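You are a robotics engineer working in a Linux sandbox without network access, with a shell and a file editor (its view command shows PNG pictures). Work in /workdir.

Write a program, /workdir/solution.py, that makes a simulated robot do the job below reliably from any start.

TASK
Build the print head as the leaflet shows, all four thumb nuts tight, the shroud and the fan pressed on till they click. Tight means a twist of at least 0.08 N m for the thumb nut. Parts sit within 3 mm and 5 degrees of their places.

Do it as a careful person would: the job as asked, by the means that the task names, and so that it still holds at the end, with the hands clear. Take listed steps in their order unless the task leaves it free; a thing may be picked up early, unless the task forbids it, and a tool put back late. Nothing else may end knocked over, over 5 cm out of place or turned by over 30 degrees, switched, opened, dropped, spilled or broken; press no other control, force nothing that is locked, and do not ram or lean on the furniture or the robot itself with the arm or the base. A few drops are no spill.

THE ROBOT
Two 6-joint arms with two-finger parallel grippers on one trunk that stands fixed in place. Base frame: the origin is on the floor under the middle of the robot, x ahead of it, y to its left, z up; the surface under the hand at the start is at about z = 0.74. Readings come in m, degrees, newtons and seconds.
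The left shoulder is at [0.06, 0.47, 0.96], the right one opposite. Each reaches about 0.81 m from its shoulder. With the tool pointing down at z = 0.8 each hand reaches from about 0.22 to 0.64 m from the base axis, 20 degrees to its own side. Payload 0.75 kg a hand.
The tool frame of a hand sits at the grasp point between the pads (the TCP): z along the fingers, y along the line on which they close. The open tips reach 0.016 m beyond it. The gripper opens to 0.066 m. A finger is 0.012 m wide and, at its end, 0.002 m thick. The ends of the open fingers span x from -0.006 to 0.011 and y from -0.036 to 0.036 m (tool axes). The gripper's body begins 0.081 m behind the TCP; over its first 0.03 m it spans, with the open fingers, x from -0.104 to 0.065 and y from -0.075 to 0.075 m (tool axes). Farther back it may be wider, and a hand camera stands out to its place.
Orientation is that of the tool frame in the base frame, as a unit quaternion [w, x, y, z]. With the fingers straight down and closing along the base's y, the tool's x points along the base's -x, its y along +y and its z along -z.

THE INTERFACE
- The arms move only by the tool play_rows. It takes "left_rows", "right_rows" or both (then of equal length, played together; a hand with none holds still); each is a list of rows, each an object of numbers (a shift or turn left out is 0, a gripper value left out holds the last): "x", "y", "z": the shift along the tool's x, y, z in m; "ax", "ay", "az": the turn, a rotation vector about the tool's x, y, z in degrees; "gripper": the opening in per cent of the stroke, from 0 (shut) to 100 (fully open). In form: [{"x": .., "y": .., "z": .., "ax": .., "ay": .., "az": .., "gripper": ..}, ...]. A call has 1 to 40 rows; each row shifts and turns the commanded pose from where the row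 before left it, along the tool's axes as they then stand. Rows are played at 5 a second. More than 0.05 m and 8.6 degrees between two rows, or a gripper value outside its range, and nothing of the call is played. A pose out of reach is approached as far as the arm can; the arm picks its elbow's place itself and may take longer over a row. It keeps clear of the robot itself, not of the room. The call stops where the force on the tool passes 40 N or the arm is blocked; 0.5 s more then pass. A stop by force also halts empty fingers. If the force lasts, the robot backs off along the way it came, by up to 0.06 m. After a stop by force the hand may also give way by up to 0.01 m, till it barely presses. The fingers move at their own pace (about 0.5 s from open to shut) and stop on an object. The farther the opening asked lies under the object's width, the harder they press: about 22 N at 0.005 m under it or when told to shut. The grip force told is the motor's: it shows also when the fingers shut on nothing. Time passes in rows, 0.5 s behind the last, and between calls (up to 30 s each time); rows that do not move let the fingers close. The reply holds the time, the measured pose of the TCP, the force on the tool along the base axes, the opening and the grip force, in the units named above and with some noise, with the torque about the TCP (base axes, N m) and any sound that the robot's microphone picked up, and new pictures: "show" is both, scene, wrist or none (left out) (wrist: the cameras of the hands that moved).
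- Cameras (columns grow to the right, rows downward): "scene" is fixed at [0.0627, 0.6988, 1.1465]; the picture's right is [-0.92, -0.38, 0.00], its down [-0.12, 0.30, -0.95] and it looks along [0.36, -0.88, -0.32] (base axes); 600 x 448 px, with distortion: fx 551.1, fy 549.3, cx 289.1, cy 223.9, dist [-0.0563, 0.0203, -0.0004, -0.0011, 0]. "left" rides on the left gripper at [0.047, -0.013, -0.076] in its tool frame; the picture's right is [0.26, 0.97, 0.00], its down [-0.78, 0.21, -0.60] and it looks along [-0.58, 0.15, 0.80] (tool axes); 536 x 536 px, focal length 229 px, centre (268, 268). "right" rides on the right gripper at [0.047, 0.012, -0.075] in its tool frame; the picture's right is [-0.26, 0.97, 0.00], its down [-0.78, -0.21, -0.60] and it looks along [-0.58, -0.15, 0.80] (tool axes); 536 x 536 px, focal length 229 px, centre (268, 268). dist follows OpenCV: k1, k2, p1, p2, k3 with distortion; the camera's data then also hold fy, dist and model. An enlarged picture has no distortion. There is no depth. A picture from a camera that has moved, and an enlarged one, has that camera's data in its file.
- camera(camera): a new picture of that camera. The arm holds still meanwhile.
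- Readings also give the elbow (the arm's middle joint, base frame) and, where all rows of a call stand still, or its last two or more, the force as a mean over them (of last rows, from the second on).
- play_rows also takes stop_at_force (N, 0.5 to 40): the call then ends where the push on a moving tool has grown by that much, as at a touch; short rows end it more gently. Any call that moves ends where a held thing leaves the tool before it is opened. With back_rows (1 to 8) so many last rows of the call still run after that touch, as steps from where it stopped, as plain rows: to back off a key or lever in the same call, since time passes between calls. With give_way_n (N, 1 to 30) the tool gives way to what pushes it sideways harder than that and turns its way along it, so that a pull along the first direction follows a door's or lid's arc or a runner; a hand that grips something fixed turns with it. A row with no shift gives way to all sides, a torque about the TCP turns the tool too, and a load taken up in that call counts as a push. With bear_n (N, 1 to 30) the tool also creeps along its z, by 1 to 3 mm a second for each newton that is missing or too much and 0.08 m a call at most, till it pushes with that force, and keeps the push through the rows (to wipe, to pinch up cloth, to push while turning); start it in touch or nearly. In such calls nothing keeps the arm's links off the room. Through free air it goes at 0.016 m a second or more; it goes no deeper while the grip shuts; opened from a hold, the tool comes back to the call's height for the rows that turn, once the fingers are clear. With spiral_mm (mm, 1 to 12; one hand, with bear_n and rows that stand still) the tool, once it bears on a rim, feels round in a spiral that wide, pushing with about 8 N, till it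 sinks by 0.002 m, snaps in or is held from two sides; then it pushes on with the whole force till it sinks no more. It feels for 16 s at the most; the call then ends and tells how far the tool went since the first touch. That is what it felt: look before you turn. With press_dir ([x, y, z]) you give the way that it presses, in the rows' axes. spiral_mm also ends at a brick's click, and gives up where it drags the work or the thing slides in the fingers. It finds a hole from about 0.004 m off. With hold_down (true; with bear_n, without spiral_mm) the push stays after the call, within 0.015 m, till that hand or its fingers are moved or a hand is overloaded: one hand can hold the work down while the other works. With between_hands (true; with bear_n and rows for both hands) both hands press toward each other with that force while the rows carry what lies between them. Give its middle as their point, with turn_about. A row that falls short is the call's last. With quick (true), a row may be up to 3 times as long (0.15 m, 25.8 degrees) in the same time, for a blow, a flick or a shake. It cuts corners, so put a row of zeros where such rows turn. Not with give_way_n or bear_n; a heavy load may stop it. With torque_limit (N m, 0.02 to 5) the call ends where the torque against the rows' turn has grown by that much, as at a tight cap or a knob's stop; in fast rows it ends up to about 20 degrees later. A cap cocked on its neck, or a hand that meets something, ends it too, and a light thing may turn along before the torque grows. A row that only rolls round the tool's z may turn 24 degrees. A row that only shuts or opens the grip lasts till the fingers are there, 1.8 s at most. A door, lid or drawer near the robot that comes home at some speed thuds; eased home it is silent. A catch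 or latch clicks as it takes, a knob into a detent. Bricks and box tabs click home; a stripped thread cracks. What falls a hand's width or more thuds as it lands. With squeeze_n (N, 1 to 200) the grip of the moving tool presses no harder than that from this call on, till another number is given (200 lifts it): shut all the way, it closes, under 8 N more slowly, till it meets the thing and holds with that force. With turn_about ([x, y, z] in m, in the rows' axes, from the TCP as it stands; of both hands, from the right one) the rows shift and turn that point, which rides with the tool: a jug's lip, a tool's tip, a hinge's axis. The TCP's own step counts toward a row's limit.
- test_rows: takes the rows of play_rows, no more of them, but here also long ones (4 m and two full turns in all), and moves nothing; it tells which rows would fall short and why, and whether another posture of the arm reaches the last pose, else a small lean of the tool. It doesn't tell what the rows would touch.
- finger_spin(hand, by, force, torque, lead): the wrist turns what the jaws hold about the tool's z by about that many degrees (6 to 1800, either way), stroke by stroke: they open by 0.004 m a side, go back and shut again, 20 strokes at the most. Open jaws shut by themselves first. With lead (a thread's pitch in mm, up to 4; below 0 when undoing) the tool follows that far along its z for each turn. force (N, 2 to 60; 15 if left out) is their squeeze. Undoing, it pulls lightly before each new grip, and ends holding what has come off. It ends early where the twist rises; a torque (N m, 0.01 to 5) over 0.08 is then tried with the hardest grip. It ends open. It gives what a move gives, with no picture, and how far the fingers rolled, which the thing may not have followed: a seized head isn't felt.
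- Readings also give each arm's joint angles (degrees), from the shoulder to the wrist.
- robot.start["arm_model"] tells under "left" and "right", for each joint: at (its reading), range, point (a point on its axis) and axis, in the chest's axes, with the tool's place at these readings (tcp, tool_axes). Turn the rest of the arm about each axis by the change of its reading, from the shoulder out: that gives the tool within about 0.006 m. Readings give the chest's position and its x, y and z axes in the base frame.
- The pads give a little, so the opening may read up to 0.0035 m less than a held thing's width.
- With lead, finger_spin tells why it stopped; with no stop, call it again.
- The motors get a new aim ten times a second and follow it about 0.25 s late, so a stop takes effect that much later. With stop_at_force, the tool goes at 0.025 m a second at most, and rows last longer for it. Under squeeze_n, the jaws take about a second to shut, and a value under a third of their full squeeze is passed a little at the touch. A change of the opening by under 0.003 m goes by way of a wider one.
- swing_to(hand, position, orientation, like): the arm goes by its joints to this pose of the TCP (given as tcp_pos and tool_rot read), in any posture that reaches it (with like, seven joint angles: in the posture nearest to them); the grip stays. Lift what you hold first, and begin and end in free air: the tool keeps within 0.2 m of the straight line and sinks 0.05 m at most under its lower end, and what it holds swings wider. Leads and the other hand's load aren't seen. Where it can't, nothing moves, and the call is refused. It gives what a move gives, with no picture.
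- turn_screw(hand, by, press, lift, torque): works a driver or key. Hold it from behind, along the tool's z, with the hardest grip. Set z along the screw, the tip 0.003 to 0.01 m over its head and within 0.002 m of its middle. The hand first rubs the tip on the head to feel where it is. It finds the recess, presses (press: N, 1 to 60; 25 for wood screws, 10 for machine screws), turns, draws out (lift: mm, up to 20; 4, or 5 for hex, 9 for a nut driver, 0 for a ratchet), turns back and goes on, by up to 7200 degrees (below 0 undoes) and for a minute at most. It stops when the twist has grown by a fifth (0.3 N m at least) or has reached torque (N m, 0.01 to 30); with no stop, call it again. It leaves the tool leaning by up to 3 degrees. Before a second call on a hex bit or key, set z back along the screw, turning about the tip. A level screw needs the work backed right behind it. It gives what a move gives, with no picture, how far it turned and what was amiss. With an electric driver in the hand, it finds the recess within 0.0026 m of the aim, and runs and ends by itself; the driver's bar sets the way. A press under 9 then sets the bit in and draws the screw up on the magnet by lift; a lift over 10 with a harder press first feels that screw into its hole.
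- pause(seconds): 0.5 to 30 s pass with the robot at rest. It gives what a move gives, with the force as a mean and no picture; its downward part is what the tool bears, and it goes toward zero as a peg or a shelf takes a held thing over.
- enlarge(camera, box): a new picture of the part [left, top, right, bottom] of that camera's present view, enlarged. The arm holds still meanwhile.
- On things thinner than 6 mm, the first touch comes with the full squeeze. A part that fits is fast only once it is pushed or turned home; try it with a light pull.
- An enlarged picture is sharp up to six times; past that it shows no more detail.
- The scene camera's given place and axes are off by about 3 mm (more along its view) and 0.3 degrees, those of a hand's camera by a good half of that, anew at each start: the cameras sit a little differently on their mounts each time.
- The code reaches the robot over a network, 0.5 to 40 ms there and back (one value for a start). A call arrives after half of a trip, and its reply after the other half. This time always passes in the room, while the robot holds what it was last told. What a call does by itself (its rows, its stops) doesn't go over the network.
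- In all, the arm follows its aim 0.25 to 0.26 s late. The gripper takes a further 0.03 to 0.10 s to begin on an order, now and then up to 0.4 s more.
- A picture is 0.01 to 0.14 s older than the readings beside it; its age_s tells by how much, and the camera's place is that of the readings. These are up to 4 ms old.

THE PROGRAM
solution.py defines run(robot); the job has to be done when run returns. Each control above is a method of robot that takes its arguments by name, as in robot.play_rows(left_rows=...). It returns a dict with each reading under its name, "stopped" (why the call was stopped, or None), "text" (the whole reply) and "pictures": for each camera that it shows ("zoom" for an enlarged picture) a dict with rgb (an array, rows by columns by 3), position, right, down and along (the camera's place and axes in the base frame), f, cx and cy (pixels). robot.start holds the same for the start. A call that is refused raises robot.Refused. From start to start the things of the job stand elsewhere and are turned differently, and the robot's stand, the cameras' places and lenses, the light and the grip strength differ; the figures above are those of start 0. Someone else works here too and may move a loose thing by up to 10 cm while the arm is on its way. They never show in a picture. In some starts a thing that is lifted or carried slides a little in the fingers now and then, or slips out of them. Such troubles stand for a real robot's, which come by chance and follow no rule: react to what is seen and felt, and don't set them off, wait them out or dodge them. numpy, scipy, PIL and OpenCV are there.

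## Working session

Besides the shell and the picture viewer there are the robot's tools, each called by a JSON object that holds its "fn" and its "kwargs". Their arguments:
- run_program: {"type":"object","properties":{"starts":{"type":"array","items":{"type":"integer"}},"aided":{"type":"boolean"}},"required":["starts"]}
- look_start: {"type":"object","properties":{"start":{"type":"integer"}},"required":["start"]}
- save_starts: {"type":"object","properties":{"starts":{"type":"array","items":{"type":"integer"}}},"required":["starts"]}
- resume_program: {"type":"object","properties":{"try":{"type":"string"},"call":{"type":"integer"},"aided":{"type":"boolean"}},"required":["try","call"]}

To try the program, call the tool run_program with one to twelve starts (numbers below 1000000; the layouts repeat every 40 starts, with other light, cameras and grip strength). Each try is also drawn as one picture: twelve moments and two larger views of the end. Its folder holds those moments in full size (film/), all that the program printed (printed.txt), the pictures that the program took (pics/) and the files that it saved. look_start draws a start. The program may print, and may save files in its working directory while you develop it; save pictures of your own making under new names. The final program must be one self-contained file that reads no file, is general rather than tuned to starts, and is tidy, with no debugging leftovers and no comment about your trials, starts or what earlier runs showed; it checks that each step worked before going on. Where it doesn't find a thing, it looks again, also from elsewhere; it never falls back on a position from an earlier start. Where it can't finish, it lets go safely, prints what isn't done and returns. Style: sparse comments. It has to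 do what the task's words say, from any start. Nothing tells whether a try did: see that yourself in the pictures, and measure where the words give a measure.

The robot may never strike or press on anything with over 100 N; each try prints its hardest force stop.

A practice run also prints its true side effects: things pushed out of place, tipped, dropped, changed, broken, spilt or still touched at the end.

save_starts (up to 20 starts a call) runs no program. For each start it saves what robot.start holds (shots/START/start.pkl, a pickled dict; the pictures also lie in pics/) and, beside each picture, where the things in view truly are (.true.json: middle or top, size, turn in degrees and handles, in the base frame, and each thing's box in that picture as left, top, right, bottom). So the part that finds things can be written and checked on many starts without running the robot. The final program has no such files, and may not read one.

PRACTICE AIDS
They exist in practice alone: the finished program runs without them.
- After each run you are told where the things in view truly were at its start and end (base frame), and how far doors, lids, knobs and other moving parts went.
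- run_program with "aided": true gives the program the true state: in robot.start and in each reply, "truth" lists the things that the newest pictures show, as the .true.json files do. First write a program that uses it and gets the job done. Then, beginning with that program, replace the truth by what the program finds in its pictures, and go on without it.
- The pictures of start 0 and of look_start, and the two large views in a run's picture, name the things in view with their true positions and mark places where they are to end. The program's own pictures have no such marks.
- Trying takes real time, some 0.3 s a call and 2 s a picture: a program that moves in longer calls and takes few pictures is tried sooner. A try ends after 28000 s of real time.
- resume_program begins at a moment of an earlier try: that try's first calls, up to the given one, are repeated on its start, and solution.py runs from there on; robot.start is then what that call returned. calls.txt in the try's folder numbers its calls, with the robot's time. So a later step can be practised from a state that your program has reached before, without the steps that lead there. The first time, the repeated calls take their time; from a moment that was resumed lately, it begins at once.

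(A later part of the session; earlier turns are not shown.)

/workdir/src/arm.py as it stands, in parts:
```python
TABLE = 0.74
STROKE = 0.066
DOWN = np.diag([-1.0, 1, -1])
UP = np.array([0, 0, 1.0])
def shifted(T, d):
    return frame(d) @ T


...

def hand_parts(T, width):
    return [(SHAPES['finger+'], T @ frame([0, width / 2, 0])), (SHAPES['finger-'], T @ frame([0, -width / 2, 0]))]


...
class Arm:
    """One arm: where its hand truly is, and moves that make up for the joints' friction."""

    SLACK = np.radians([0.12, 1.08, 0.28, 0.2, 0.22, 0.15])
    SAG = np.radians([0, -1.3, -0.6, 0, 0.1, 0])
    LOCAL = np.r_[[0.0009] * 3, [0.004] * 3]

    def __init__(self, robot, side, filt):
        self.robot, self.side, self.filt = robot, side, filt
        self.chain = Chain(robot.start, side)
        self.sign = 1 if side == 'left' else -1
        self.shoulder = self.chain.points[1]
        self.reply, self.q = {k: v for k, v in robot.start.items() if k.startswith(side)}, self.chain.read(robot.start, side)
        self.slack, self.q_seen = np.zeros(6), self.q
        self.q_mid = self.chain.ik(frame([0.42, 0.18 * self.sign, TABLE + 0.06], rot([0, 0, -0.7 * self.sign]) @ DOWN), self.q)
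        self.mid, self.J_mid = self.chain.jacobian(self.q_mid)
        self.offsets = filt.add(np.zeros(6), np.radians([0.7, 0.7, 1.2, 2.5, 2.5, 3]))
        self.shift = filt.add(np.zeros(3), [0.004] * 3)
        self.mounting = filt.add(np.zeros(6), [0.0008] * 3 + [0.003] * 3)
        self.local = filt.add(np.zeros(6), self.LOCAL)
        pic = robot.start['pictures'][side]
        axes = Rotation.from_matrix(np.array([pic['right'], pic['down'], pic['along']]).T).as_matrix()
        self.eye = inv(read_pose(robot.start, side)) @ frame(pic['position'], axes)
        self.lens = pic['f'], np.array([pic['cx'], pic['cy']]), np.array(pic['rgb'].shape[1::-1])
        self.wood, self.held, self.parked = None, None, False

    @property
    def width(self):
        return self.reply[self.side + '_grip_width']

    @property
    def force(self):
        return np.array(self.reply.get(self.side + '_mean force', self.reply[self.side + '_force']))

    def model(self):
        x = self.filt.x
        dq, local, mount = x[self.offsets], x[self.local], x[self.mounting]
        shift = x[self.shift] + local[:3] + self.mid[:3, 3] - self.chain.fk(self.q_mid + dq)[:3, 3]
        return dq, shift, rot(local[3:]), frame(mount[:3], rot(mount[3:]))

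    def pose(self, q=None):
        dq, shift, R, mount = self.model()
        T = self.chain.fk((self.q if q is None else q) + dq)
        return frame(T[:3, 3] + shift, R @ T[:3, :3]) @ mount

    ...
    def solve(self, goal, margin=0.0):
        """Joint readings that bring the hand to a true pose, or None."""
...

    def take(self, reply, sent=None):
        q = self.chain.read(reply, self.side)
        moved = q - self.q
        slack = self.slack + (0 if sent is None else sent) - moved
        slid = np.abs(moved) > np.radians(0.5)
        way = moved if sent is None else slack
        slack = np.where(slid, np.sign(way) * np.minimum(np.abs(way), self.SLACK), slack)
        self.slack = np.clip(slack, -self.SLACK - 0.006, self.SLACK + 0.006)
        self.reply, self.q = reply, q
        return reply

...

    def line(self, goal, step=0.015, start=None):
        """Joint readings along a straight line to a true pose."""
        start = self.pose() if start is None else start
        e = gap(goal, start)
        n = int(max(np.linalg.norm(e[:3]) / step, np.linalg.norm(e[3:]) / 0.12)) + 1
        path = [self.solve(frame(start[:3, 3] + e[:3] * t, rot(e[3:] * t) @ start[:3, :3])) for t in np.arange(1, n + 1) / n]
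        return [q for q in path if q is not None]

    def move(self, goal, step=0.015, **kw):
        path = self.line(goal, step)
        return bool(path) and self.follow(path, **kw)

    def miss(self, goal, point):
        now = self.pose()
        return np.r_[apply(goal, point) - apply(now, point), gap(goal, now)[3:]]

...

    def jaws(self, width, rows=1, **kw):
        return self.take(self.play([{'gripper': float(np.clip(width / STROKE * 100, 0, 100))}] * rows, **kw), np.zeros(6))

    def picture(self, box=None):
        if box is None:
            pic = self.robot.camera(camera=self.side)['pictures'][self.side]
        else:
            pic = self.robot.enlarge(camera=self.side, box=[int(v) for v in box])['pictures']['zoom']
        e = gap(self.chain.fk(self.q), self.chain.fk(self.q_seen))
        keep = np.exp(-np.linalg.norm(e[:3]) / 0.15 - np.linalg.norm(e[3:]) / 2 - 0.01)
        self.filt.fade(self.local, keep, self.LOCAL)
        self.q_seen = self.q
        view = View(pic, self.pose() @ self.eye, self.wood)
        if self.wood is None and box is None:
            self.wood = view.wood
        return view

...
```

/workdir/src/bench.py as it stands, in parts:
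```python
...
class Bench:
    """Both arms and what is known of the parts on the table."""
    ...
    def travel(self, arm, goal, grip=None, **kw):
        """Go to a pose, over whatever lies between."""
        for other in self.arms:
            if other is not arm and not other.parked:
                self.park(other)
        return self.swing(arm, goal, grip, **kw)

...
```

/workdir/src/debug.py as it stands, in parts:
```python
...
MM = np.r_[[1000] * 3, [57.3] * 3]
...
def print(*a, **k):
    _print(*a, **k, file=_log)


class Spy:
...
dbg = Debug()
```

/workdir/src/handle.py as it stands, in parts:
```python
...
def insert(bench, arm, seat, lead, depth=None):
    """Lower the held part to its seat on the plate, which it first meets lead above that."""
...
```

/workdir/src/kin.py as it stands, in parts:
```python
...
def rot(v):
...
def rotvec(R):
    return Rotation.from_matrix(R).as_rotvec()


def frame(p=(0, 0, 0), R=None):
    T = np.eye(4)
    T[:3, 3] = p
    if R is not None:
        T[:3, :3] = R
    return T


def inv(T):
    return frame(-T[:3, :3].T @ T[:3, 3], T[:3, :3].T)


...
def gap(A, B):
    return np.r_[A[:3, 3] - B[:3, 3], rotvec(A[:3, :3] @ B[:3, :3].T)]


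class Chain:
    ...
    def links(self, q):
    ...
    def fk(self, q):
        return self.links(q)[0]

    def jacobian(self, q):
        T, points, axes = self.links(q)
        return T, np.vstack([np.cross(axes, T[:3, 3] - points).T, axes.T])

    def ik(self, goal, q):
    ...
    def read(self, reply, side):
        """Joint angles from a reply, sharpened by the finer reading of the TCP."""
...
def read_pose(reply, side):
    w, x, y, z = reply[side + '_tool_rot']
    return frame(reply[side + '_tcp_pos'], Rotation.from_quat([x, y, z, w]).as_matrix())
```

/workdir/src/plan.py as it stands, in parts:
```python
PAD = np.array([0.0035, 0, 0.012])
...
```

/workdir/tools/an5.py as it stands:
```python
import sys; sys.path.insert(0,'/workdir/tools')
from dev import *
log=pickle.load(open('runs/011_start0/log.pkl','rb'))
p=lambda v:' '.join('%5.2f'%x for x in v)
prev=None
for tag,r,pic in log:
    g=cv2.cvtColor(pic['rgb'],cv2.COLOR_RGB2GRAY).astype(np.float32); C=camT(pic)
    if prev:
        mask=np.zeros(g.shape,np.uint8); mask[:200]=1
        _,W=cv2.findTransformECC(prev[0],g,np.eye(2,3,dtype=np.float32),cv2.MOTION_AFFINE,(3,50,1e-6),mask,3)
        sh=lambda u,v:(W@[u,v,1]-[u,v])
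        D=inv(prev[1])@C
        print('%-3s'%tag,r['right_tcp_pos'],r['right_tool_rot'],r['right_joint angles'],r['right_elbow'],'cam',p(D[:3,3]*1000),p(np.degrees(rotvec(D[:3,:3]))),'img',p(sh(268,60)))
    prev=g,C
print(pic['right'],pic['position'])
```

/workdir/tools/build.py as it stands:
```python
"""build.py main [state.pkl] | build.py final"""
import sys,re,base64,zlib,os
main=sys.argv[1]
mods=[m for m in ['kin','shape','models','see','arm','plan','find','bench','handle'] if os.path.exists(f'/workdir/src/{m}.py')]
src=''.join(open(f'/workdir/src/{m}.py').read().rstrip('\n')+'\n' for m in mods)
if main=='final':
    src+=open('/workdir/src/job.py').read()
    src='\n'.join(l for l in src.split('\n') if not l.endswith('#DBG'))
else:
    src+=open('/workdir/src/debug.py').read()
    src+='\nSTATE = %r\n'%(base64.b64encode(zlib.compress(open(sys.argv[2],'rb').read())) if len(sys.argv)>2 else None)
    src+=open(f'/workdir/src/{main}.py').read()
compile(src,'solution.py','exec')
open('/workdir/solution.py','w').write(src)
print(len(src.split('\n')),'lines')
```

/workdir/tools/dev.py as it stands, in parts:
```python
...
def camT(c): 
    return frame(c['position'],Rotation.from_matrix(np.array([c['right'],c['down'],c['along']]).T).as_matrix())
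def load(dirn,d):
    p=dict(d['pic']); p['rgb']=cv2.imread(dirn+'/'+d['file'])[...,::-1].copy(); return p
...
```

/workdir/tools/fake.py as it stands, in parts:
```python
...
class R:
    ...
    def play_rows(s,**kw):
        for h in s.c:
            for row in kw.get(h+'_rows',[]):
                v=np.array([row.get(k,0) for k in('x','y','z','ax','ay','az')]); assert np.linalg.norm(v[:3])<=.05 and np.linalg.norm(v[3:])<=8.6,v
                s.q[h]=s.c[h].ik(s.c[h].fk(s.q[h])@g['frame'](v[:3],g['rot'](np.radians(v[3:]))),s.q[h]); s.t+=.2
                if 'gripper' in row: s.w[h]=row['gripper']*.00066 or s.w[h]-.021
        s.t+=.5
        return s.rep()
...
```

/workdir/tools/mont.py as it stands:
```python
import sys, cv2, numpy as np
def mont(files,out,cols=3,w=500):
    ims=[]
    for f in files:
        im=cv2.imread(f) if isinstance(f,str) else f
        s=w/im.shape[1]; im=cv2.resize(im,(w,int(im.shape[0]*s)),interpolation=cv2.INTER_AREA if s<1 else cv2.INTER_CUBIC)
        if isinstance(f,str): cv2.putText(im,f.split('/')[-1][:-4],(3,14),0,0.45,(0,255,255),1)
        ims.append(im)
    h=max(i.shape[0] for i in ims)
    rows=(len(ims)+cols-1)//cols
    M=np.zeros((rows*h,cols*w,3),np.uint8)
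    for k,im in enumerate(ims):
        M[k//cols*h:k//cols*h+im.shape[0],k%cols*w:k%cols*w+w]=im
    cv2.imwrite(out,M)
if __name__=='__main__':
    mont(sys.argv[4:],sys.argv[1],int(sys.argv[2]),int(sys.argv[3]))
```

```bash
cd /workdir && python3 - <<'E'
p='src/arm.py'; s=open(p).read()
s=s.replace('''    SLACK = np.radians([0.12, 1.08, 0.28, 0.2, 0.22, 0.15])
    SAG = np.radians([0, -1.3, -0.6, 0, 0.1, 0])
''','''    GIVE = np.radians([0.5, 0.61, 0.27, 1, 0.8, 1])
''')
s=s.replace('''        self.reply, self.q = {k: v for k, v in robot.start.items() if k.startswith(side)}, self.chain.read(robot.start, side)
        self.slack, self.q_seen = np.zeros(6), self.q
''','''        self.take(robot.start)
        self.q_seen = self.q
''')
s=s.replace('''        pic = robot.start['pictures'][side]
        axes = Rotation.from_matrix(np.array([pic['right'], pic['down'], pic['along']]).T).as_matrix()
        self.eye = inv(read_pose(robot.start, side)) @ frame(pic['position'], axes)
''','''        pic = robot.start['pictures'][side]
        self.eye = self.told_eye = inv(self.chain.fk(self.q)) @ camera_pose(pic)
''')
a=s.index('    @property\n    def width'); b=s.index('    def model(self)')
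s=s[:a]+s[b:]
a=s.index('    def take(self'); b=s.index('    def line(self')
s=s[:a]+'''    def take(self, reply):
        """Keep the readings; the torques tell how far each joint's command is ahead of it."""
        side = self.side
        self.q, self.width = self.chain.read(reply, side), reply[side + '_grip_width']
        self.force = np.array(reply.get(side + '_mean force', reply[side + '_force']))
        _, points, axes = self.chain.links(self.q)
        self.slack = -self.GIVE * np.r_[np.cross(axes, points[4] - points)[:3] @ self.force, axes[3:] @ reply[side + '_ft_torque']]
        return reply

    def dead_band(self, q):
        """How far each joint's command must lead, backward and forward, for it to slide."""
        r = self.lever(q)
        return np.radians([[-0.125, -0.49 - 2.26 * r, -0.41, -0.07, -0.22, -0.04], [0.125, 0.275 + 1.34 * r, 0.3, 0.07, 0.22, 0.04]])

    def lever(self, q):
        points = self.chain.links(q)[1]
        return np.linalg.norm((points[4] - points[1])[:2])

    @property
    def press(self):
        """The force with which the hand bears down, once it has been sent downward."""
        return (self.slack[1] - self.dead_band(self.q)[1, 1]) / self.GIVE[1] / self.lever(self.q)

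    def play(self, rows, **kw):
        return self.take(self.robot.play_rows(**{self.side + '_rows': rows}, **kw))

    def follow(self, path, grip=None, still=2, push=0.0, **kw):
        """Go through joint readings, one to a row, and end bearing down with push; each joint is led by its dead band."""
        slack, last = self.slack, self.q
        aims = [self.q + slack]
        for q in path:
            going = np.abs(q - last) > np.radians(0.03)
            slack = np.where(going, np.where(q > last, *self.dead_band(q)[::-1]), slack)
            last = np.where(going, q, last)
            aims.append(last + slack)
        if push:
            aims[-1] = aims[-1] - self.GIVE * self.chain.jacobian(last)[1][2] * push
        rows = []
        for a, b in zip(aims, aims[1:]):
            e = gap(self.chain.fk(b), self.chain.fk(a))
            n = int(max(np.linalg.norm(e[:3]) / 0.046, np.linalg.norm(e[3:]) / 0.145)) + 1
            poses = [self.chain.fk(q) for q in np.linspace(a, b, n + 1)]
            for A, B in zip(poses, poses[1:]):
                D = inv(A) @ B
                rows.append(dict(zip(('x', 'y', 'z', 'ax', 'ay', 'az'), np.r_[D[:3, 3], np.degrees(rotvec(D[:3, :3]))].tolist())))
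        if grip is not None:
            rows[0]['gripper'] = float(np.clip(grip / STROKE * 100, 0, 100))
        rows += [{}] * still
        self.parked = False
        for i in range(0, len(rows), 40):
            if self.play(rows[i:i + 40], **kw)['stopped']:
                print('  STOP', self.side, self.robot.last['stopped'])  #DBG
                return False
        return True

'''+s[b:]
s=s.replace('''    def jaws(self, width, rows=1, **kw):
        return self.take(self.play([{'gripper': float(np.clip(width / STROKE * 100, 0, 100))}] * rows, **kw), np.zeros(6))
''','''    def jaws(self, width, **kw):
        return self.play([{'gripper': float(np.clip(width / STROKE * 100, 0, 100))}, {}, {}], **kw)
''')
s=s.replace('''        e = gap(self.chain.fk(self.q), self.chain.fk(self.q_seen))
''','''        self.q = self.chain.ik(camera_pose(pic) @ inv(self.told_eye), self.q)
        e = gap(self.chain.fk(self.q), self.chain.fk(self.q_seen))
''')
s=s.replace('''def hand_parts(T, width):''','''def camera_pose(pic):
    return frame(pic['position'], Rotation.from_matrix(np.array([pic['right'], pic['down'], pic['along']]).T).as_matrix())


def hand_parts(T, width):''')
open(p,'w').write(s)
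E
cat > src/t2.py <<'E'


def run(robot):
    robot = dbg.robot = Spy(robot)
    bench = Bench(robot)
    errs = {}
    for arm, sites in ((bench.arms[1], 6), (bench.arms[0], 2)):
        for r, az, tilt, roll in [(0.55, 0.85, 0, 0), (0.42, 0.5, 0, 1), (0.57, 0.9, 0, -1.5), (0.62, 0.8, 20, 0), (0.5, 1.1, 0, 2.5), (0.7, 0.8, 38, 0)][:sites]:
            az *= -arm.sign
            T = frame([0.06 + r * np.cos(az), 0.47 * arm.sign + r * np.sin(az), TABLE + 0.085], rot([0, 0, az + roll]) @ rot([0, -np.radians(tilt), 0]) @ DOWN)
            bench.travel(arm, shifted(T, UP * 0.045))
            print(arm.side, r, 'travel', arm.miss(shifted(T, UP * 0.045), PAD) * MM)
            for name, d, step in (('d31', (0, 0, 14), 15), ('d10', (0, 0, 4), 15), ('d4', (0, 0, 0), 15), ('d3x', (1, 0, -3), 15), ('d3y', (1, 1, -6), 15), ('slow', (1, 1, -12), 3), ('u12', (0, 0, 0), 15), ('d7', (0, 0, -7), 15), ('x2', (2, 0, -7), 15), ('y2', (0, 2, -8), 15),
                                  ('u40', (0, 0, 28), 15)):
                goal = shifted(T, np.array(d) / 1000)
                arm.move(goal, step / 1000)
                e = arm.miss(goal, PAD) * MM
                q = arm.q
                if name == 'd4':
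                    arm.picture()
                print(arm.side, r, name, e, 'press %.1f' % arm.press, gap(arm.chain.fk(arm.q), arm.chain.fk(q)) * MM if name == 'd4' else '')
                errs.setdefault(name, []).append(e)
    for k, v in errs.items():
        print(k, 'mean', np.mean(v, 0), 'sd', np.std(v, 0))
E
python3 tools/build.py t2
```

```text
1237 lines
```

{"fn": "run_program", "kwargs": {"starts": [0,5]}}

```text
start 0: the program ran to its end; ended at 143 s after 106 calls; force stops 0; side effects: none; picture: runs/013_start0/film.png
truly, at the start (base frame, m): carriage plate middle [0.445, -0.043, 0.76], turned -86.0 degrees; round spacer middle [0.537, -0.117, 0.744], turned 172.0 degrees; carriage wheel middle [0.318, -0.034, 0.745], turned -101.0 degrees; round spacer middle [0.305, 0.084, 0.744], turned -10.0 degrees; carriage wheel middle [0.33, 0.032, 0.745], turned 40.0 degrees; hex spacer middle [0.445, 0.201, 0.744], turned -169.0 degrees; carriage wheel middle [0.573, -0.312, 0.745], turned 93.0 degrees; hex spacer middle [0.364, -0.03, 0.744], turned -70.0 degrees; carriage wheel middle [0.499, -0.299, 0.745], turned 24.0 degrees; hot end mount middle [0.551, 0.09, 0.753], turned -101.0 degrees; hot end middle [0.369, 0.099, 0.751], turned -56.0 degrees; thumb nut middle [0.571, -0.043, 0.745], turned 142.0 degrees; thumb nut middle [0.605, -0.195, 0.745], turned 30.0 degrees; thumb nut middle [0.362, -0.221, 0.745], turned 172.0 degrees; thumb nut middle [0.414, -0.201, 0.745], turned -3.0 degrees; fan shroud middle [0.499, -0.192, 0.755], turned 91.0 degrees
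truly, at the end (base frame, m): carriage plate middle [0.445, -0.043, 0.76], turned -86.0 degrees; round spacer middle [0.537, -0.117, 0.744], turned 172.0 degrees; carriage wheel middle [0.318, -0.034, 0.745], turned -101.0 degrees; round spacer middle [0.305, 0.084, 0.744], turned -10.0 degrees; carriage wheel middle [0.33, 0.032, 0.745], turned 40.0 degrees; hex spacer middle [0.445, 0.201, 0.744], turned -169.0 degrees; carriage wheel middle [0.573, -0.312, 0.745], turned 93.0 degrees; hex spacer middle [0.364, -0.03, 0.744], turned -70.0 degrees; carriage wheel middle [0.499, -0.299, 0.745], turned 24.0 degrees; hot end mount middle [0.551, 0.09, 0.753], turned -101.0 degrees; hot end middle [0.369, 0.099, 0.751], turned -56.0 degrees; thumb nut middle [0.571, -0.043, 0.745], turned 142.0 degrees; thumb nut middle [0.605, -0.195, 0.745], turned 30.0 degrees; thumb nut middle [0.362, -0.221, 0.745], turned 172.0 degrees; thumb nut middle [0.414, -0.201, 0.745], turned -3.0 degrees; fan shroud middle [0.499, -0.192, 0.755], turned 91.0 degrees

start 5: the program ran to its end; ended at 145 s after 106 calls; force stops 0; side effects: none; picture: runs/013_start5/film.png
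truly, at the start (base frame, m): carriage plate middle [0.456, -0.006, 0.76], turned -90.0 degrees; round spacer middle [0.273, 0.013, 0.744], turned -120.0 degrees; carriage wheel middle [0.462, -0.232, 0.745], turned 89.0 degrees; round spacer middle [0.553, 0.092, 0.744], turned 62.0 degrees; carriage wheel middle [0.356, -0.127, 0.745], turned -111.0 degrees; hex spacer middle [0.531, 0.041, 0.744], turned 51.0 degrees; carriage wheel middle [0.437, -0.142, 0.745], turned 63.0 degrees; hex spacer middle [0.292, 0.245, 0.744], turned 126.0 degrees; carriage wheel middle [0.634, 0.059, 0.745], turned -95.0 degrees; hot end mount middle [0.441, 0.182, 0.753], turned -11.0 degrees; hot end middle [0.596, -0.018, 0.751], turned 57.0 degrees; thumb nut middle [0.451, -0.093, 0.745], turned -162.0 degrees; thumb nut middle [0.501, -0.098, 0.745], turned -3.0 degrees; thumb nut middle [0.365, -0.06, 0.745], turned -23.0 degrees; thumb nut middle [0.588, 0.058, 0.745], turned 7.0 degrees; fan shroud middle [0.541, -0.196, 0.755], turned 159.0 degrees
truly, at the end (base frame, m): carriage plate middle [0.456, -0.006, 0.76], turned -90.0 degrees; round spacer middle [0.273, 0.013, 0.744], turned -120.0 degrees; carriage wheel middle [0.462, -0.232, 0.745], turned 89.0 degrees; carriage wheel middle [0.356, -0.127, 0.745], turned -111.0 degrees; hex spacer middle [0.531, 0.041, 0.744], turned 51.0 degrees; carriage wheel middle [0.437, -0.142, 0.745], turned 63.0 degrees; hex spacer middle [0.292, 0.245, 0.744], turned 126.0 degrees; carriage wheel middle [0.634, 0.059, 0.745], turned -95.0 degrees; hot end mount middle [0.441, 0.182, 0.753], turned -11.0 degrees; hot end middle [0.596, -0.018, 0.751], turned 57.0 degrees; thumb nut middle [0.451, -0.093, 0.745], turned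 -162.0 degrees; thumb nut middle [0.501, -0.098, 0.745], turned -3.0 degrees; thumb nut middle [0.365, -0.06, 0.745], turned -23.0 degrees; thumb nut middle [0.588, 0.058, 0.745], turned 7.0 degrees; fan shroud middle [0.541, -0.196, 0.755], turned 159.0 degrees; hot end fan middle [0.36, -0.373, 0.745], turned -20.0 degrees
```

```bash
cd /workdir && tail -11 runs/013_start0/log.txt; tail -11 runs/013_start5/log.txt; head -50 runs/013_start0/log.txt
```

```text
d31 mean [ 0.13  0.38  1.06 -0.03 -0.08 -0.  ] sd [1.62 1.44 2.68 0.35 0.13 0.28]
d10 mean [ 0.22 -0.03 -0.26  0.04  0.06 -0.06] sd [0.85 0.63 1.88 0.21 0.18 0.11]
d4 mean [-0.44  0.51  0.34  0.11  0.02  0.05] sd [1.03 0.45 1.06 0.21 0.18 0.09]
d3x mean [-0.44  0.25 -0.33 -0.17  0.01  0.11] sd [0.74 0.67 1.62 0.23 0.2  0.14]
d3y mean [-0.31 -0.22 -0.15  0.   -0.03 -0.12] sd [0.86 0.86 2.23 0.22 0.26 0.18]
slow mean [-0.04  0.07  0.09  0.1   0.03 -0.1 ] sd [0.76 0.57 2.33 0.2  0.22 0.11]
u12 mean [ 0.01 -0.07 -2.09 -0.15  0.05  0.13] sd [0.71 0.66 1.71 0.32 0.18 0.18]
d7 mean [ 0.32  0.7   1.65  0.16 -0.05  0.06] sd [0.88 0.42 1.04 0.17 0.16 0.12]
x2 mean [-0.06 -0.81  0.44 -0.11  0.07 -0.03] sd [0.7  0.75 1.22 0.18 0.15 0.17]
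y2 mean [-0.92  0.45 -0.81  0.07 -0.02 -0.07] sd [1.03 1.45 2.46 0.35 0.21 0.18]
u40 mean [ 0.58 -0.53 -1.98 -0.02  0.07 -0.06] sd [0.75 1.08 1.15 0.22 0.2  0.19]
d31 mean [-0.54 -0.03 -0.25 -0.08  0.14 -0.13] sd [0.84 0.78 1.08 0.18 0.11 0.17]
d10 mean [ 0.1   0.15  0.28 -0.04 -0.05 -0.12] sd [0.5  0.55 0.65 0.13 0.15 0.06]
d4 mean [ 0.3   0.02  0.88 -0.   -0.06 -0.01] sd [0.79 0.81 0.93 0.2  0.14 0.19]
d3x mean [-0.38 -0.55  0.22 -0.04  0.18  0.17] sd [0.6  1.02 0.92 0.24 0.15 0.12]
d3y mean [-0.22 -0.16 -0.54  0.06  0.08 -0.  ] sd [0.6  1.   2.01 0.28 0.27 0.2 ]
slow mean [-0.24  0.12  1.03  0.04 -0.   -0.03] sd [0.93 0.69 1.39 0.23 0.27 0.16]
u12 mean [-0.22  0.29 -1.15 -0.1   0.04 -0.05] sd [0.46 0.59 0.97 0.16 0.16 0.19]
d7 mean [ 0.76  0.6   2.7   0.16 -0.17  0.02] sd [0.72 0.76 1.6  0.22 0.14 0.13]
x2 mean [ 0.5  -0.24  0.05  0.05 -0.09  0.1 ] sd [0.54 0.68 1.36 0.33 0.19 0.18]
y2 mean [-1.25  0.48 -0.97 -0.15  0.21 -0.04] sd [0.74 0.43 1.58 0.26 0.1  0.1 ]
u40 mean [-0.03 -0.78 -1.42  0.11  0.1  -0.12] sd [0.28 0.7  2.21 0.28 0.15 0.19]
right 0.55 travel [ 0.45  2.64  3.24  0.71 -0.2   0.12]
right 0.55 d31 [-0.15 -0.7   2.97  0.5  -0.05 -0.07] press 0.1 
right 0.55 d10 [ 1.62 -0.68  2.98 -0.11 -0.04  0.04] press -0.6 
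right 0.55 d4 [-2.38  0.47  0.88 -0.07 -0.04 -0.07] press -0.9 [ 0.11  0.61  0.16 -0.06 -0.09 -0.01]
right 0.55 d3x [-0.48  1.13 -0.27 -0.14  0.13 -0.06] press -6.9 
right 0.55 d3y [ 0.22  0.72 -2.31  0.01 -0.11  0.05] press -1.0 
right 0.55 slow [ 0.97  0.88  4.85  0.54 -0.35 -0.1 ] press -0.1 
right 0.55 u12 [ 0.67  0.23 -0.25  0.33 -0.16 -0.13] press -8.0 
right 0.55 d7 [-0.1   1.12  2.1   0.16 -0.15  0.26] press -0.2 
right 0.55 x2 [ 0.81  0.38  2.6   0.1  -0.09  0.28] press -1.3 
right 0.55 y2 [-1.65  0.25 -1.3  -0.05  0.06  0.16] press -0.7 
right 0.55 u40 [ 0.85 -0.25 -1.59 -0.36  0.05 -0.5 ] press -7.8 
right 0.42 travel [ 1.96 -1.72 -2.59 -0.51  0.34  0.28]
right 0.42 d31 [-1.92  1.39  0.81 -0.26 -0.14 -0.23] press -0.0 
right 0.42 d10 [-0.58  0.08 -0.71  0.15  0.17 -0.22] press 0.3 
right 0.42 d4 [ 0.5   0.59  0.31  0.39 -0.29 -0.02] press 0.5 [-0.16  0.54 -0.36 -0.11 -0.12 -0.  ]
right 0.42 d3x [-0.15  1.21 -0.6  -0.4   0.04  0.38] press -0.3 
right 0.42 d3y [-0.21 -0.73 -0.09 -0.37 -0.07  0.06] press 0.1 
right 0.42 slow [-0.23  0.21 -1.71  0.03  0.2   0.05] press 0.0 
right 0.42 u12 [-0.86  0.06 -0.82  0.01  0.07  0.04] press -8.6 
right 0.42 d7 [-0.33 -0.13  0.18  0.03  0.18  0.08] press -0.2 
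right 0.42 x2 [ 0.88 -0.79  0.47  0.15 -0.03  0.06] press -0.8 
right 0.42 y2 [-0.72  0.31 -0.55 -0.07  0.03 -0.07] press -7.3 
right 0.42 u40 [-0.28  0.39 -1.36 -0.27  0.22 -0.06] press -9.1 
right 0.57 travel [-0.68  2.34  6.26  0.93 -0.02 -0.16]
right 0.57 d31 [-0.29 -0.59  2.17  0.28 -0.17 -0.1 ] press -0.1 
right 0.57 d10 [ 1.03 -0.32 -1.61 -0.09 -0.1  -0.09] press -7.1 
right 0.57 d4 [-0.64  0.41  1.29  0.1   0.27  0.15] press -0.4 [-0.41  0.28  0.12  0.04 -0.01  0.01]
right 0.57 d3x [-0.82  0.3   0.89  0.19  0.13  0.16] press -1.1 
right 0.57 d3y [ 1.09  0.15  4.26  0.03 -0.53 -0.09] press 0.1 
right 0.57 slow [ 0.66 -0.94 -2.9   0.12  0.09 -0.16] press -7.1 
right 0.57 u12 [ 0.27 -0.14 -3.73 -0.53  0.12  0.15] press -7.9 
right 0.57 d7 [ 1.58  0.77  3.7   0.26 -0.24 -0.05] press -0.3 
right 0.57 x2 [-0.11 -1.91 -1.28 -0.17  0.32 -0.21] press -0.8 
right 0.57 y2 [ 1.32  3.53  4.91  0.78 -0.55  0.12] press -0.4 
right 0.57 u40 [-0.62 -1.73 -4.4  -0.14 -0.06  0.11] press -8.0 
right 0.62 travel [ 1.55 -0.76  1.49 -0.06 -0.18  0.06]
right 0.62 d31 [-0.94 -0.58 -1.63 -0.14  0.13 -0.16] press -0.1 
right 0.62 d10 [-0.    0.96  1.61  0.22  0.04 -0.22] press 0.2 
right 0.62 d4 [ 1.21  0.03  1.79 -0.08 -0.16  0.21] press -0.0 [ 0.04  0.47  0.08 -0.08 -0.07  0.03]
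right 0.62 d3x [ 0.94 -0.2  -1.28 -0.17 -0.09  0.29] press 0.1 
right 0.62 d3y [-2.07 -0.77 -2.31 -0.24  0.21 -0.28] press 0.2 
right 0.62 slow [-0.38 -0.01 -0.89 -0.06  0.33 -0.34] press 0.2 
right 0.62 u12 [-0.58 -1.69 -5.44 -0.32  0.18  0.25] press -7.4 
right 0.62 d7 [ 0.02  0.44  2.01  0.1  -0.11  0.22] press -0.4 
right 0.62 x2 [-0.31 -0.39 -0.38  0.   -0.06 -0.32] press -0.6 
right 0.62 y2 [-0.94  0.6   0.42 -0.12 -0.02 -0.3 ] press -0.1 
right 0.62 u40 [ 0.8  -1.42 -2.27  0.05  0.34  0.17] press -8.2 
right 0.5 travel [-1.94  1.33 -1.44  0.24  0.48  0.19]
right 0.5 d31 [ 2.32  2.76  3.31  0.37 -0.02 -0.24] press 0.0 
```

```bash
cd /workdir && grep d4 runs/013_start0/log.txt runs/013_start5/log.txt | cut -c1-200; cat > /tmp/a.py <<'E'
import sys; sys.path.insert(0,'/workdir/tools')
from dev import *
np.set_printoptions(precision=4)
log=pickle.load(open('runs/011_start0/log.pkl','rb'))
for tag,r,pic in log[:27:3]:
    E=inv(read_pose(r,'right'))@camT(pic); print(E[:3,3]*1000,np.degrees(rotvec(E[:3,:3])))
for s in range(6):
    st=pickle.load(open(f'/workdir/shots/{s}/start.pkl','rb'))
    for h in ('right','left'):
        c=Chain(st,h); E=inv(c.fk(c.read(st,h)))@camT(st['pictures'][h]); print(s,h,E[:3,3]*1000,np.degrees(rotvec(E[:3,:3])), gap(c.fk(c.read(st,h)),read_pose(st,h))[:3]*1000)
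print(st['pictures']['right']['position'],st['pictures']['right']['right'])
E
python3 /tmp/a.py
```

```text
runs/013_start0/log.txt:right 0.55 d4 [-2.38  0.47  0.88 -0.07 -0.04 -0.07] press -0.9 [ 0.11  0.61  0.16 -0.06 -0.09 -0.01]
runs/013_start0/log.txt:right 0.42 d4 [ 0.5   0.59  0.31  0.39 -0.29 -0.02] press 0.5 [-0.16  0.54 -0.36 -0.11 -0.12 -0.  ]
runs/013_start0/log.txt:right 0.57 d4 [-0.64  0.41  1.29  0.1   0.27  0.15] press -0.4 [-0.41  0.28  0.12  0.04 -0.01  0.01]
runs/013_start0/log.txt:right 0.62 d4 [ 1.21  0.03  1.79 -0.08 -0.16  0.21] press -0.0 [ 0.04  0.47  0.08 -0.08 -0.07  0.03]
runs/013_start0/log.txt:right 0.5 d4 [-1.04 -0.26  0.91 -0.13  0.06  0.06] press 0.2 [-1.1   0.5  -0.47  0.06 -0.19  0.05]
runs/013_start0/log.txt:right 0.7 d4 [-1.05  0.73 -1.1   0.03  0.18  0.07] press 0.4 [-0.21  0.32  0.23 -0.1  -0.09 -0.03]
runs/013_start0/log.txt:left 0.55 d4 [ 0.17  1.35 -1.45  0.5   0.19 -0.05] press -0.4 [ 0.84  0.47 -0.    0.08 -0.08  0.01]
runs/013_start0/log.txt:left 0.42 d4 [-0.29  0.72  0.08  0.13 -0.05  0.03] press -0.2 [-0.19 -0.5   0.   -0.03 -0.06 -0.03]
runs/013_start0/log.txt:d4 mean [-0.44  0.51  0.34  0.11  0.02  0.05] sd [1.03 0.45 1.06 0.21 0.18 0.09]
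runs/013_start5/log.txt:right 0.55 d4 [-1.2  -1.57  0.27 -0.13  0.12 -0.18] press -0.6 [-0.46 -0.38  0.13 -0.07 -0.03  0.01]
runs/013_start5/log.txt:right 0.42 d4 [ 0.98 -0.43  0.08 -0.23 -0.04 -0.15] press -0.3 [-0.4  -1.1  -0.07 -0.05  0.01 -0.04]
runs/013_start5/log.txt:right 0.57 d4 [-0.61  0.18  1.31 -0.16 -0.03 -0.04] press -0.1 [ 0.39  0.01  0.15 -0.04  0.   -0.01]
runs/013_start5/log.txt:right 0.62 d4 [ 0.56 -0.22  0.89  0.24  0.05  0.46] press 0.2 [-0.37 -0.59  0.03 -0.07 -0.04  0.06]
runs/013_start5/log.txt:right 0.5 d4 [-0.02 -0.08  0.23 -0.13  0.04 -0.11] press 0.1 [ 0.67 -1.26  0.14 -0.05  0.01 -0.02]
runs/013_start5/log.txt:right 0.7 d4 [ 0.47  1.22  3.11  0.3  -0.1  -0.06] press -0.5 [-0.26 -0.46 -0.12 -0.07  0.02 -0.02]
runs/013_start5/log.txt:left 0.55 d4 [ 1.25  0.09  0.88 -0.1  -0.37 -0.02] press -0.1 [-1.13 -0.5   0.04  0.01 -0.01 -0.  ]
runs/013_start5/log.txt:left 0.42 d4 [ 0.95  1.    0.28  0.21 -0.15  0.04] press 0.0 [ 0.89  0.39 -0.34 -0.05  0.04  0.03]
runs/013_start5/log.txt:d4 mean [ 0.3   0.02  0.88 -0.   -0.06 -0.01] sd [0.79 0.81 0.93 0.2  0.14 0.19]
[ 47.6249  13.0238 -75.1158] [-25.7021 -33.4343 100.7204]
[ 47.5443  12.9676 -75.3167] [-25.6829 -33.4183 100.7823]
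[ 46.9616  13.044  -75.2122] [-25.6804 -33.4444 100.7501]
[ 47.3286  13.243  -75.3126] [-25.6479 -33.4708 100.9064]
[ 47.2461  13.1865 -75.3133] [-25.6623 -33.4743 100.9185]
[ 47.3558  13.2563 -75.3121] [-25.6981 -33.4835 100.8311]
[ 47.4952  13.2303 -75.4116] [-25.7449 -33.4832 100.833 ]
[ 47.439   13.3131 -75.4114] [-25.7196 -33.448  100.8251]
[ 47.1909  13.1445 -75.4134] [-25.7067 -33.4388 100.8375]
0 right [ 47.6553  12.7815 -75.15  ] [-25.7853 -33.4307 100.8469] [0.0241 0.0051 0.0071]
0 left [ 46.0693 -13.1043 -76.1988] [-31.1913 -24.0277  72.4545] [-0.0143  0.0233 -0.0075]
1 right [ 47.8571  11.7955 -75.2464] [-25.6945 -33.4098 100.7789] [-0.0173 -0.0705  0.0372]
1 left [ 45.8474 -11.1729 -76.4035] [-31.1932 -24.0535  72.4378] [ 0.0439 -0.04    0.0843]
2 right [ 46.6909  13.1772 -75.2544] [-25.5977 -33.2471 100.7084] [-0.0254 -0.0462  0.0271]
2 left [ 47.6827 -13.5209 -76.0175] [-31.0549 -23.8354  72.341 ] [ 0.0521 -0.0766  0.037 ]
3 right [ 48.1463  12.7235 -74.9594] [-25.6729 -33.424  100.7977] [0.0079 0.004  0.0321]
3 left [ 45.9179 -12.5345 -76.0505] [-31.1388 -24.0357  72.4464] [ 0.0102  0.0153 -0.0099]
4 right [ 46.4331  11.8525 -74.9233] [-25.7016 -33.3479 100.6987] [-0.0119  0.0028 -0.0249]
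4 left [ 48.0248 -11.5956 -75.9943] [-31.1889 -23.9535  72.2805] [ 0.0524 -0.023   0.0025]
5 right [ 46.8252  11.6883 -75.0636] [-25.6699 -33.3911 100.8552] [-0.0059 -0.044  -0.0097]
5 left [ 47.7694 -11.088  -76.358 ] [-31.135  -24.0535  72.4799] [-0.0202 -0.0037  0.0359]
[ 0.2837 -0.1159  1.075 ] [ 0.2563  0.9665 -0.0117]
```

```bash
cd /workdir && python3 tools/an5.py | cut -c1-210
```

```text
az  [0.4579, -0.1608, 0.8148] [-0.004, -0.301, 0.953, 0.002] [37.7, 40.0, 0.0, 77.3, 0.4, 63.2, 2.4] [0.249, -0.3239, 1.1519] cam  0.19 -0.00  0.12 -0.01 -0.02  0.04 img -0.37 -0.32
az  [0.4578, -0.1605, 0.8136] [-0.005, -0.301, 0.953, 0.002] [37.7, 40.1, 0.0, 77.2, 0.4, 63.2, 2.4] [0.2491, -0.3239, 1.151] cam  0.34 -0.35  0.86  0.06 -0.01  0.01 img -0.05 -0.12
az  [0.4579, -0.1603, 0.8136] [-0.004, -0.301, 0.953, 0.002] [37.7, 40.2, 0.0, 77.1, 0.4, 63.2, 2.4] [0.2491, -0.3239, 1.151] cam  0.06  0.10  0.08 -0.02  0.01  0.00 img -0.32 -0.65
az  [0.4583, -0.1597, 0.8136] [-0.003, -0.297, 0.955, 0.001] [37.8, 40.3, 0.0, 76.9, 0.3, 63.2, 3.1] [0.2492, -0.3229, 1.15] cam  1.27  0.60  0.69 -0.14 -0.41  0.32 img -2.41 -2.95
az  [0.4584, -0.1595, 0.8137] [-0.003, -0.297, 0.955, 0.001] [37.8, 40.3, 0.0, 76.8, 0.3, 63.2, 3.1] [0.2492, -0.3229, 1.15] cam  0.06  0.10  0.08 -0.02  0.01 -0.00 img -0.23 -0.38
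az  [0.4583, -0.1595, 0.8137] [-0.003, -0.297, 0.955, 0.001] [37.8, 40.3, 0.0, 76.8, 0.3, 63.2, 3.1] [0.2492, -0.3229, 1.15] cam  0.09  0.09 -0.06  0.03 -0.00 -0.01 img -0.10  0.11
az  [0.4584, -0.1593, 0.8138] [-0.003, -0.297, 0.955, 0.001] [37.9, 40.3, 0.0, 76.8, 0.2, 63.3, 3.1] [0.2492, -0.3229, 1.15] cam  0.09  0.03  0.02 -0.01  0.00 -0.01 img -0.23 -0.38
az  [0.4583, -0.1589, 0.8136] [-0.003, -0.296, 0.955, 0.002] [37.9, 40.4, 0.0, 76.8, 0.4, 63.3, 3.3] [0.2492, -0.3229, 1.15] cam  0.48 -0.12 -0.09  0.02 -0.06  0.29 img -1.59  0.10
az  [0.4584, -0.1589, 0.8135] [-0.003, -0.296, 0.955, 0.002] [37.9, 40.4, 0.0, 76.7, 0.4, 63.2, 3.3] [0.2492, -0.3229, 1.15] cam -0.00 -0.06  0.08 -0.00  0.00  0.01 img -0.06 -0.13
az  [0.4584, -0.1588, 0.8134] [-0.003, -0.296, 0.955, 0.002] [37.9, 40.4, 0.0, 76.7, 0.4, 63.2, 3.3] [0.2492, -0.3229, 1.15] cam  0.09 -0.03  0.10 -0.01 -0.00  0.00 img -0.05 -0.13
az  [0.4584, -0.1588, 0.8133] [-0.003, -0.296, 0.955, 0.002] [37.9, 40.4, 0.0, 76.7, 0.4, 63.2, 3.3] [0.2492, -0.3229, 1.15] cam -0.00 -0.06  0.08 -0.00  0.00  0.01 img -0.04 -0.07
az  [0.4584, -0.1588, 0.8132] [-0.003, -0.296, 0.955, 0.002] [37.9, 40.4, 0.0, 76.7, 0.4, 63.2, 3.3] [0.2492, -0.3229, 1.15] cam -0.03  0.02  0.14 -0.00  0.01  0.00 img -0.04 -0.07
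pre [0.4571, -0.1569, 0.8131] [-0.003, -0.294, 0.956, 0.002] [38.1, 40.4, 0.0, 76.7, 0.4, 63.2, 3.7] [0.2491, -0.322, 1.15] cam  2.39 -0.61 -0.44 -0.01 -0.14  0.15 img -4.71  1.71
y   [0.4569, -0.1564, 0.8131] [-0.003, -0.294, 0.956, 0.002] [38.2, 40.4, 0.0, 76.7, 0.4, 63.2, 3.8] [0.2491, -0.322, 1.15] cam  0.44 -0.11  0.05 -0.02  0.02 -0.01 img -1.47  0.20
y   [0.4569, -0.1565, 0.8131] [-0.003, -0.294, 0.956, 0.002] [38.2, 40.5, 0.0, 76.7, 0.4, 63.2, 3.8] [0.2491, -0.322, 1.15] cam  0.09  0.03  0.02 -0.01  0.01  0.00 img -0.25 -0.28
y   [0.4569, -0.1563, 0.813] [-0.003, -0.294, 0.956, 0.002] [38.2, 40.5, 0.0, 76.6, 0.4, 63.2, 3.8] [0.2491, -0.322, 1.15] cam  0.25  0.16  0.12 -0.02  0.02  0.02 img -0.33 -0.26
y   [0.4569, -0.1562, 0.813] [-0.003, -0.294, 0.956, 0.002] [38.2, 40.5, 0.0, 76.6, 0.4, 63.2, 3.8] [0.249, -0.3222, 1.1489] cam  0.09  0.03  0.02 -0.01  0.01 -0.00 img -0.28 -0.26
y   [0.4569, -0.1557, 0.8129] [-0.003, -0.294, 0.956, 0.002] [38.2, 40.5, 0.0, 76.6, 0.4, 63.2, 3.8] [0.249, -0.3209, 1.1489] cam  0.35 -0.13  0.03 -0.00 -0.00  0.00 img -0.73  0.34
y   [0.4568, -0.1556, 0.8128] [-0.003, -0.294, 0.956, 0.002] [38.2, 40.5, 0.0, 76.6, 0.4, 63.2, 3.8] [0.249, -0.3209, 1.1489] cam -0.00 -0.06  0.08  0.01  0.00 -0.00 img -0.15  0.20
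y   [0.4565, -0.1553, 0.8127] [-0.003, -0.294, 0.956, 0.002] [38.3, 40.5, 0.0, 76.6, 0.4, 63.2, 3.9] [0.249, -0.3209, 1.1489] cam  0.57 -0.16  0.01  0.02 -0.00 -0.01 img -0.80  0.48
y   [0.4565, -0.1553, 0.8126] [-0.003, -0.294, 0.956, 0.002] [38.3, 40.5, 0.0, 76.6, 0.4, 63.2, 3.9] [0.249, -0.3209, 1.1489] cam  0.03 -0.14  0.02  0.01  0.01 -0.00 img -0.12  0.22
y   [0.4564, -0.1552, 0.8125] [-0.003, -0.294, 0.956, 0.002] [38.3, 40.5, 0.0, 76.6, 0.4, 63.2, 3.9] [0.249, -0.3209, 1.1489] cam  0.09 -0.03  0.10  0.01  0.00 -0.00 img -0.14  0.19
y   [0.4561, -0.1552, 0.8125] [-0.003, -0.294, 0.956, 0.002] [38.3, 40.5, 0.0, 76.6, 0.4, 63.2, 3.9] [0.249, -0.3209, 1.1489] cam  0.03 -0.14  0.02  0.01  0.00 -0.01 img -0.10  0.14
y   [0.456, -0.155, 0.8124] [-0.003, -0.294, 0.956, 0.002] [38.3, 40.6, 0.0, 76.6, 0.4, 63.2, 3.9] [0.2478, -0.321, 1.1489] cam  0.22 -0.02 -0.02 -0.00 -0.01  0.02 img -0.52  0.06
y   [0.4558, -0.1544, 0.8125] [-0.003, -0.294, 0.956, 0.002] [38.4, 40.6, 0.0, 76.6, 0.4, 63.2, 4.0] [0.2478, -0.321, 1.1489] cam  0.28  0.02  0.14 -0.01 -0.00 -0.02 img -1.06  0.42
y   [0.4557, -0.1542, 0.8125] [-0.003, -0.294, 0.956, 0.002] [38.4, 40.6, 0.0, 76.6, 0.4, 63.2, 4.0] [0.2478, -0.321, 1.1489] cam  0.22 -0.08  0.06  0.00  0.00  0.00 img -0.56  0.15
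y   [0.4557, -0.1541, 0.8125] [-0.003, -0.294, 0.956, 0.002] [38.4, 40.6, 0.0, 76.5, 0.4, 63.2, 4.0] [0.2478, -0.321, 1.1489] cam  0.09  0.09 -0.06 -0.01  0.01 -0.00 img -0.25 -0.24
[-0.33  0.94  0.  ] [ 0.41 -0.17  0.89]
```

```bash
cd /workdir && python3 - <<'E'
p='src/arm.py'; s=open(p).read()
s=s.replace("        self.q = self.chain.ik(camera_pose(pic) @ inv(self.told_eye), self.q)\n","")
s=s.replace("self.eye = self.told_eye = ","self.eye = ")
s=s.replace("still=2, push=0.0, **kw","still=2, push=0.0, wag=0.0, **kw")
s=s.replace("        rows += [{}] * still\n","        self.sent = aims[-1] - aims[0]  #DBG\n        rows += [{'az': wag}, {'az': -wag}] * (wag > 0) + [{}] * still\n")
open(p,'w').write(s)
E
cat > src/t2.py <<'E'


def run(robot):
    robot = dbg.robot = Spy(robot)
    bench = Bench(robot)
    rng = np.random.default_rng(1)
    arm, log = bench.arms[1], []
    for r, az, tilt, roll in [(0.55, 0.85, 0, 0), (0.45, 0.6, 0, 1)]:
        T = frame([0.06 + r * np.cos(az), 0.47 * arm.sign + r * np.sin(az), TABLE + 0.13], rot([0, 0, az + roll]) @ rot([0, -np.radians(tilt), 0]) @ DOWN)
        for wag, still in ((0, 2), (2, 2), (2, 5)):
            bench.travel(arm, shifted(T, UP * 0.03))
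            arm.move(T)
            for i in range(20):
                goal = shifted(arm.pose(), np.r_[rng.normal(0, 0.001, 2), -0.002 * (i % 2)])
                q, slack = arm.q, arm.slack
                arm.move(goal, wag=wag, still=still)
                log.append((wag, still, i % 2, arm.miss(goal, PAD) * MM, arm.solve(goal) - q, arm.sent, arm.q - q, slack, arm.slack, arm.dead_band(q)))
    pickle.dump(log, open('log.pkl', 'wb'))
E
python3 tools/build.py t2
```

```text
1231 lines
```

{"fn": "run_program", "kwargs": {"starts": [5]}}

```text
start 5: the program ran to its end; ended at 214 s after 133 calls; force stops 0; side effects: none; picture: runs/014_start5/film.png
truly, at the start (base frame, m): carriage plate middle [0.456, -0.006, 0.76], turned -90.0 degrees; round spacer middle [0.273, 0.013, 0.744], turned -120.0 degrees; carriage wheel middle [0.462, -0.232, 0.745], turned 89.0 degrees; round spacer middle [0.553, 0.092, 0.744], turned 62.0 degrees; carriage wheel middle [0.356, -0.127, 0.745], turned -111.0 degrees; hex spacer middle [0.531, 0.041, 0.744], turned 51.0 degrees; carriage wheel middle [0.437, -0.142, 0.745], turned 63.0 degrees; hex spacer middle [0.292, 0.245, 0.744], turned 126.0 degrees; carriage wheel middle [0.634, 0.059, 0.745], turned -95.0 degrees; hot end mount middle [0.441, 0.182, 0.753], turned -11.0 degrees; hot end middle [0.596, -0.018, 0.751], turned 57.0 degrees; thumb nut middle [0.451, -0.093, 0.745], turned -162.0 degrees; thumb nut middle [0.501, -0.098, 0.745], turned -3.0 degrees; thumb nut middle [0.365, -0.06, 0.745], turned -23.0 degrees; thumb nut middle [0.588, 0.058, 0.745], turned 7.0 degrees; fan shroud middle [0.541, -0.196, 0.755], turned 159.0 degrees
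truly, at the end (base frame, m): carriage plate middle [0.456, -0.006, 0.76], turned -90.0 degrees; round spacer middle [0.273, 0.013, 0.744], turned -120.0 degrees; carriage wheel middle [0.462, -0.232, 0.745], turned 89.0 degrees; round spacer middle [0.553, 0.092, 0.744], turned 62.0 degrees; carriage wheel middle [0.356, -0.127, 0.745], turned -111.0 degrees; hex spacer middle [0.531, 0.041, 0.744], turned 51.0 degrees; carriage wheel middle [0.437, -0.142, 0.745], turned 63.0 degrees; hex spacer middle [0.292, 0.245, 0.744], turned 126.0 degrees; carriage wheel middle [0.634, 0.059, 0.745], turned -95.0 degrees; hot end mount middle [0.441, 0.182, 0.753], turned -11.0 degrees; hot end middle [0.596, -0.018, 0.751], turned 57.0 degrees; thumb nut middle [0.451, -0.093, 0.745], turned -162.0 degrees; thumb nut middle [0.501, -0.098, 0.745], turned -3.0 degrees; thumb nut middle [0.365, -0.06, 0.745], turned -23.0 degrees; thumb nut middle [0.588, 0.058, 0.745], turned 7.0 degrees; fan shroud middle [0.541, -0.196, 0.755], turned 159.0 degrees
```

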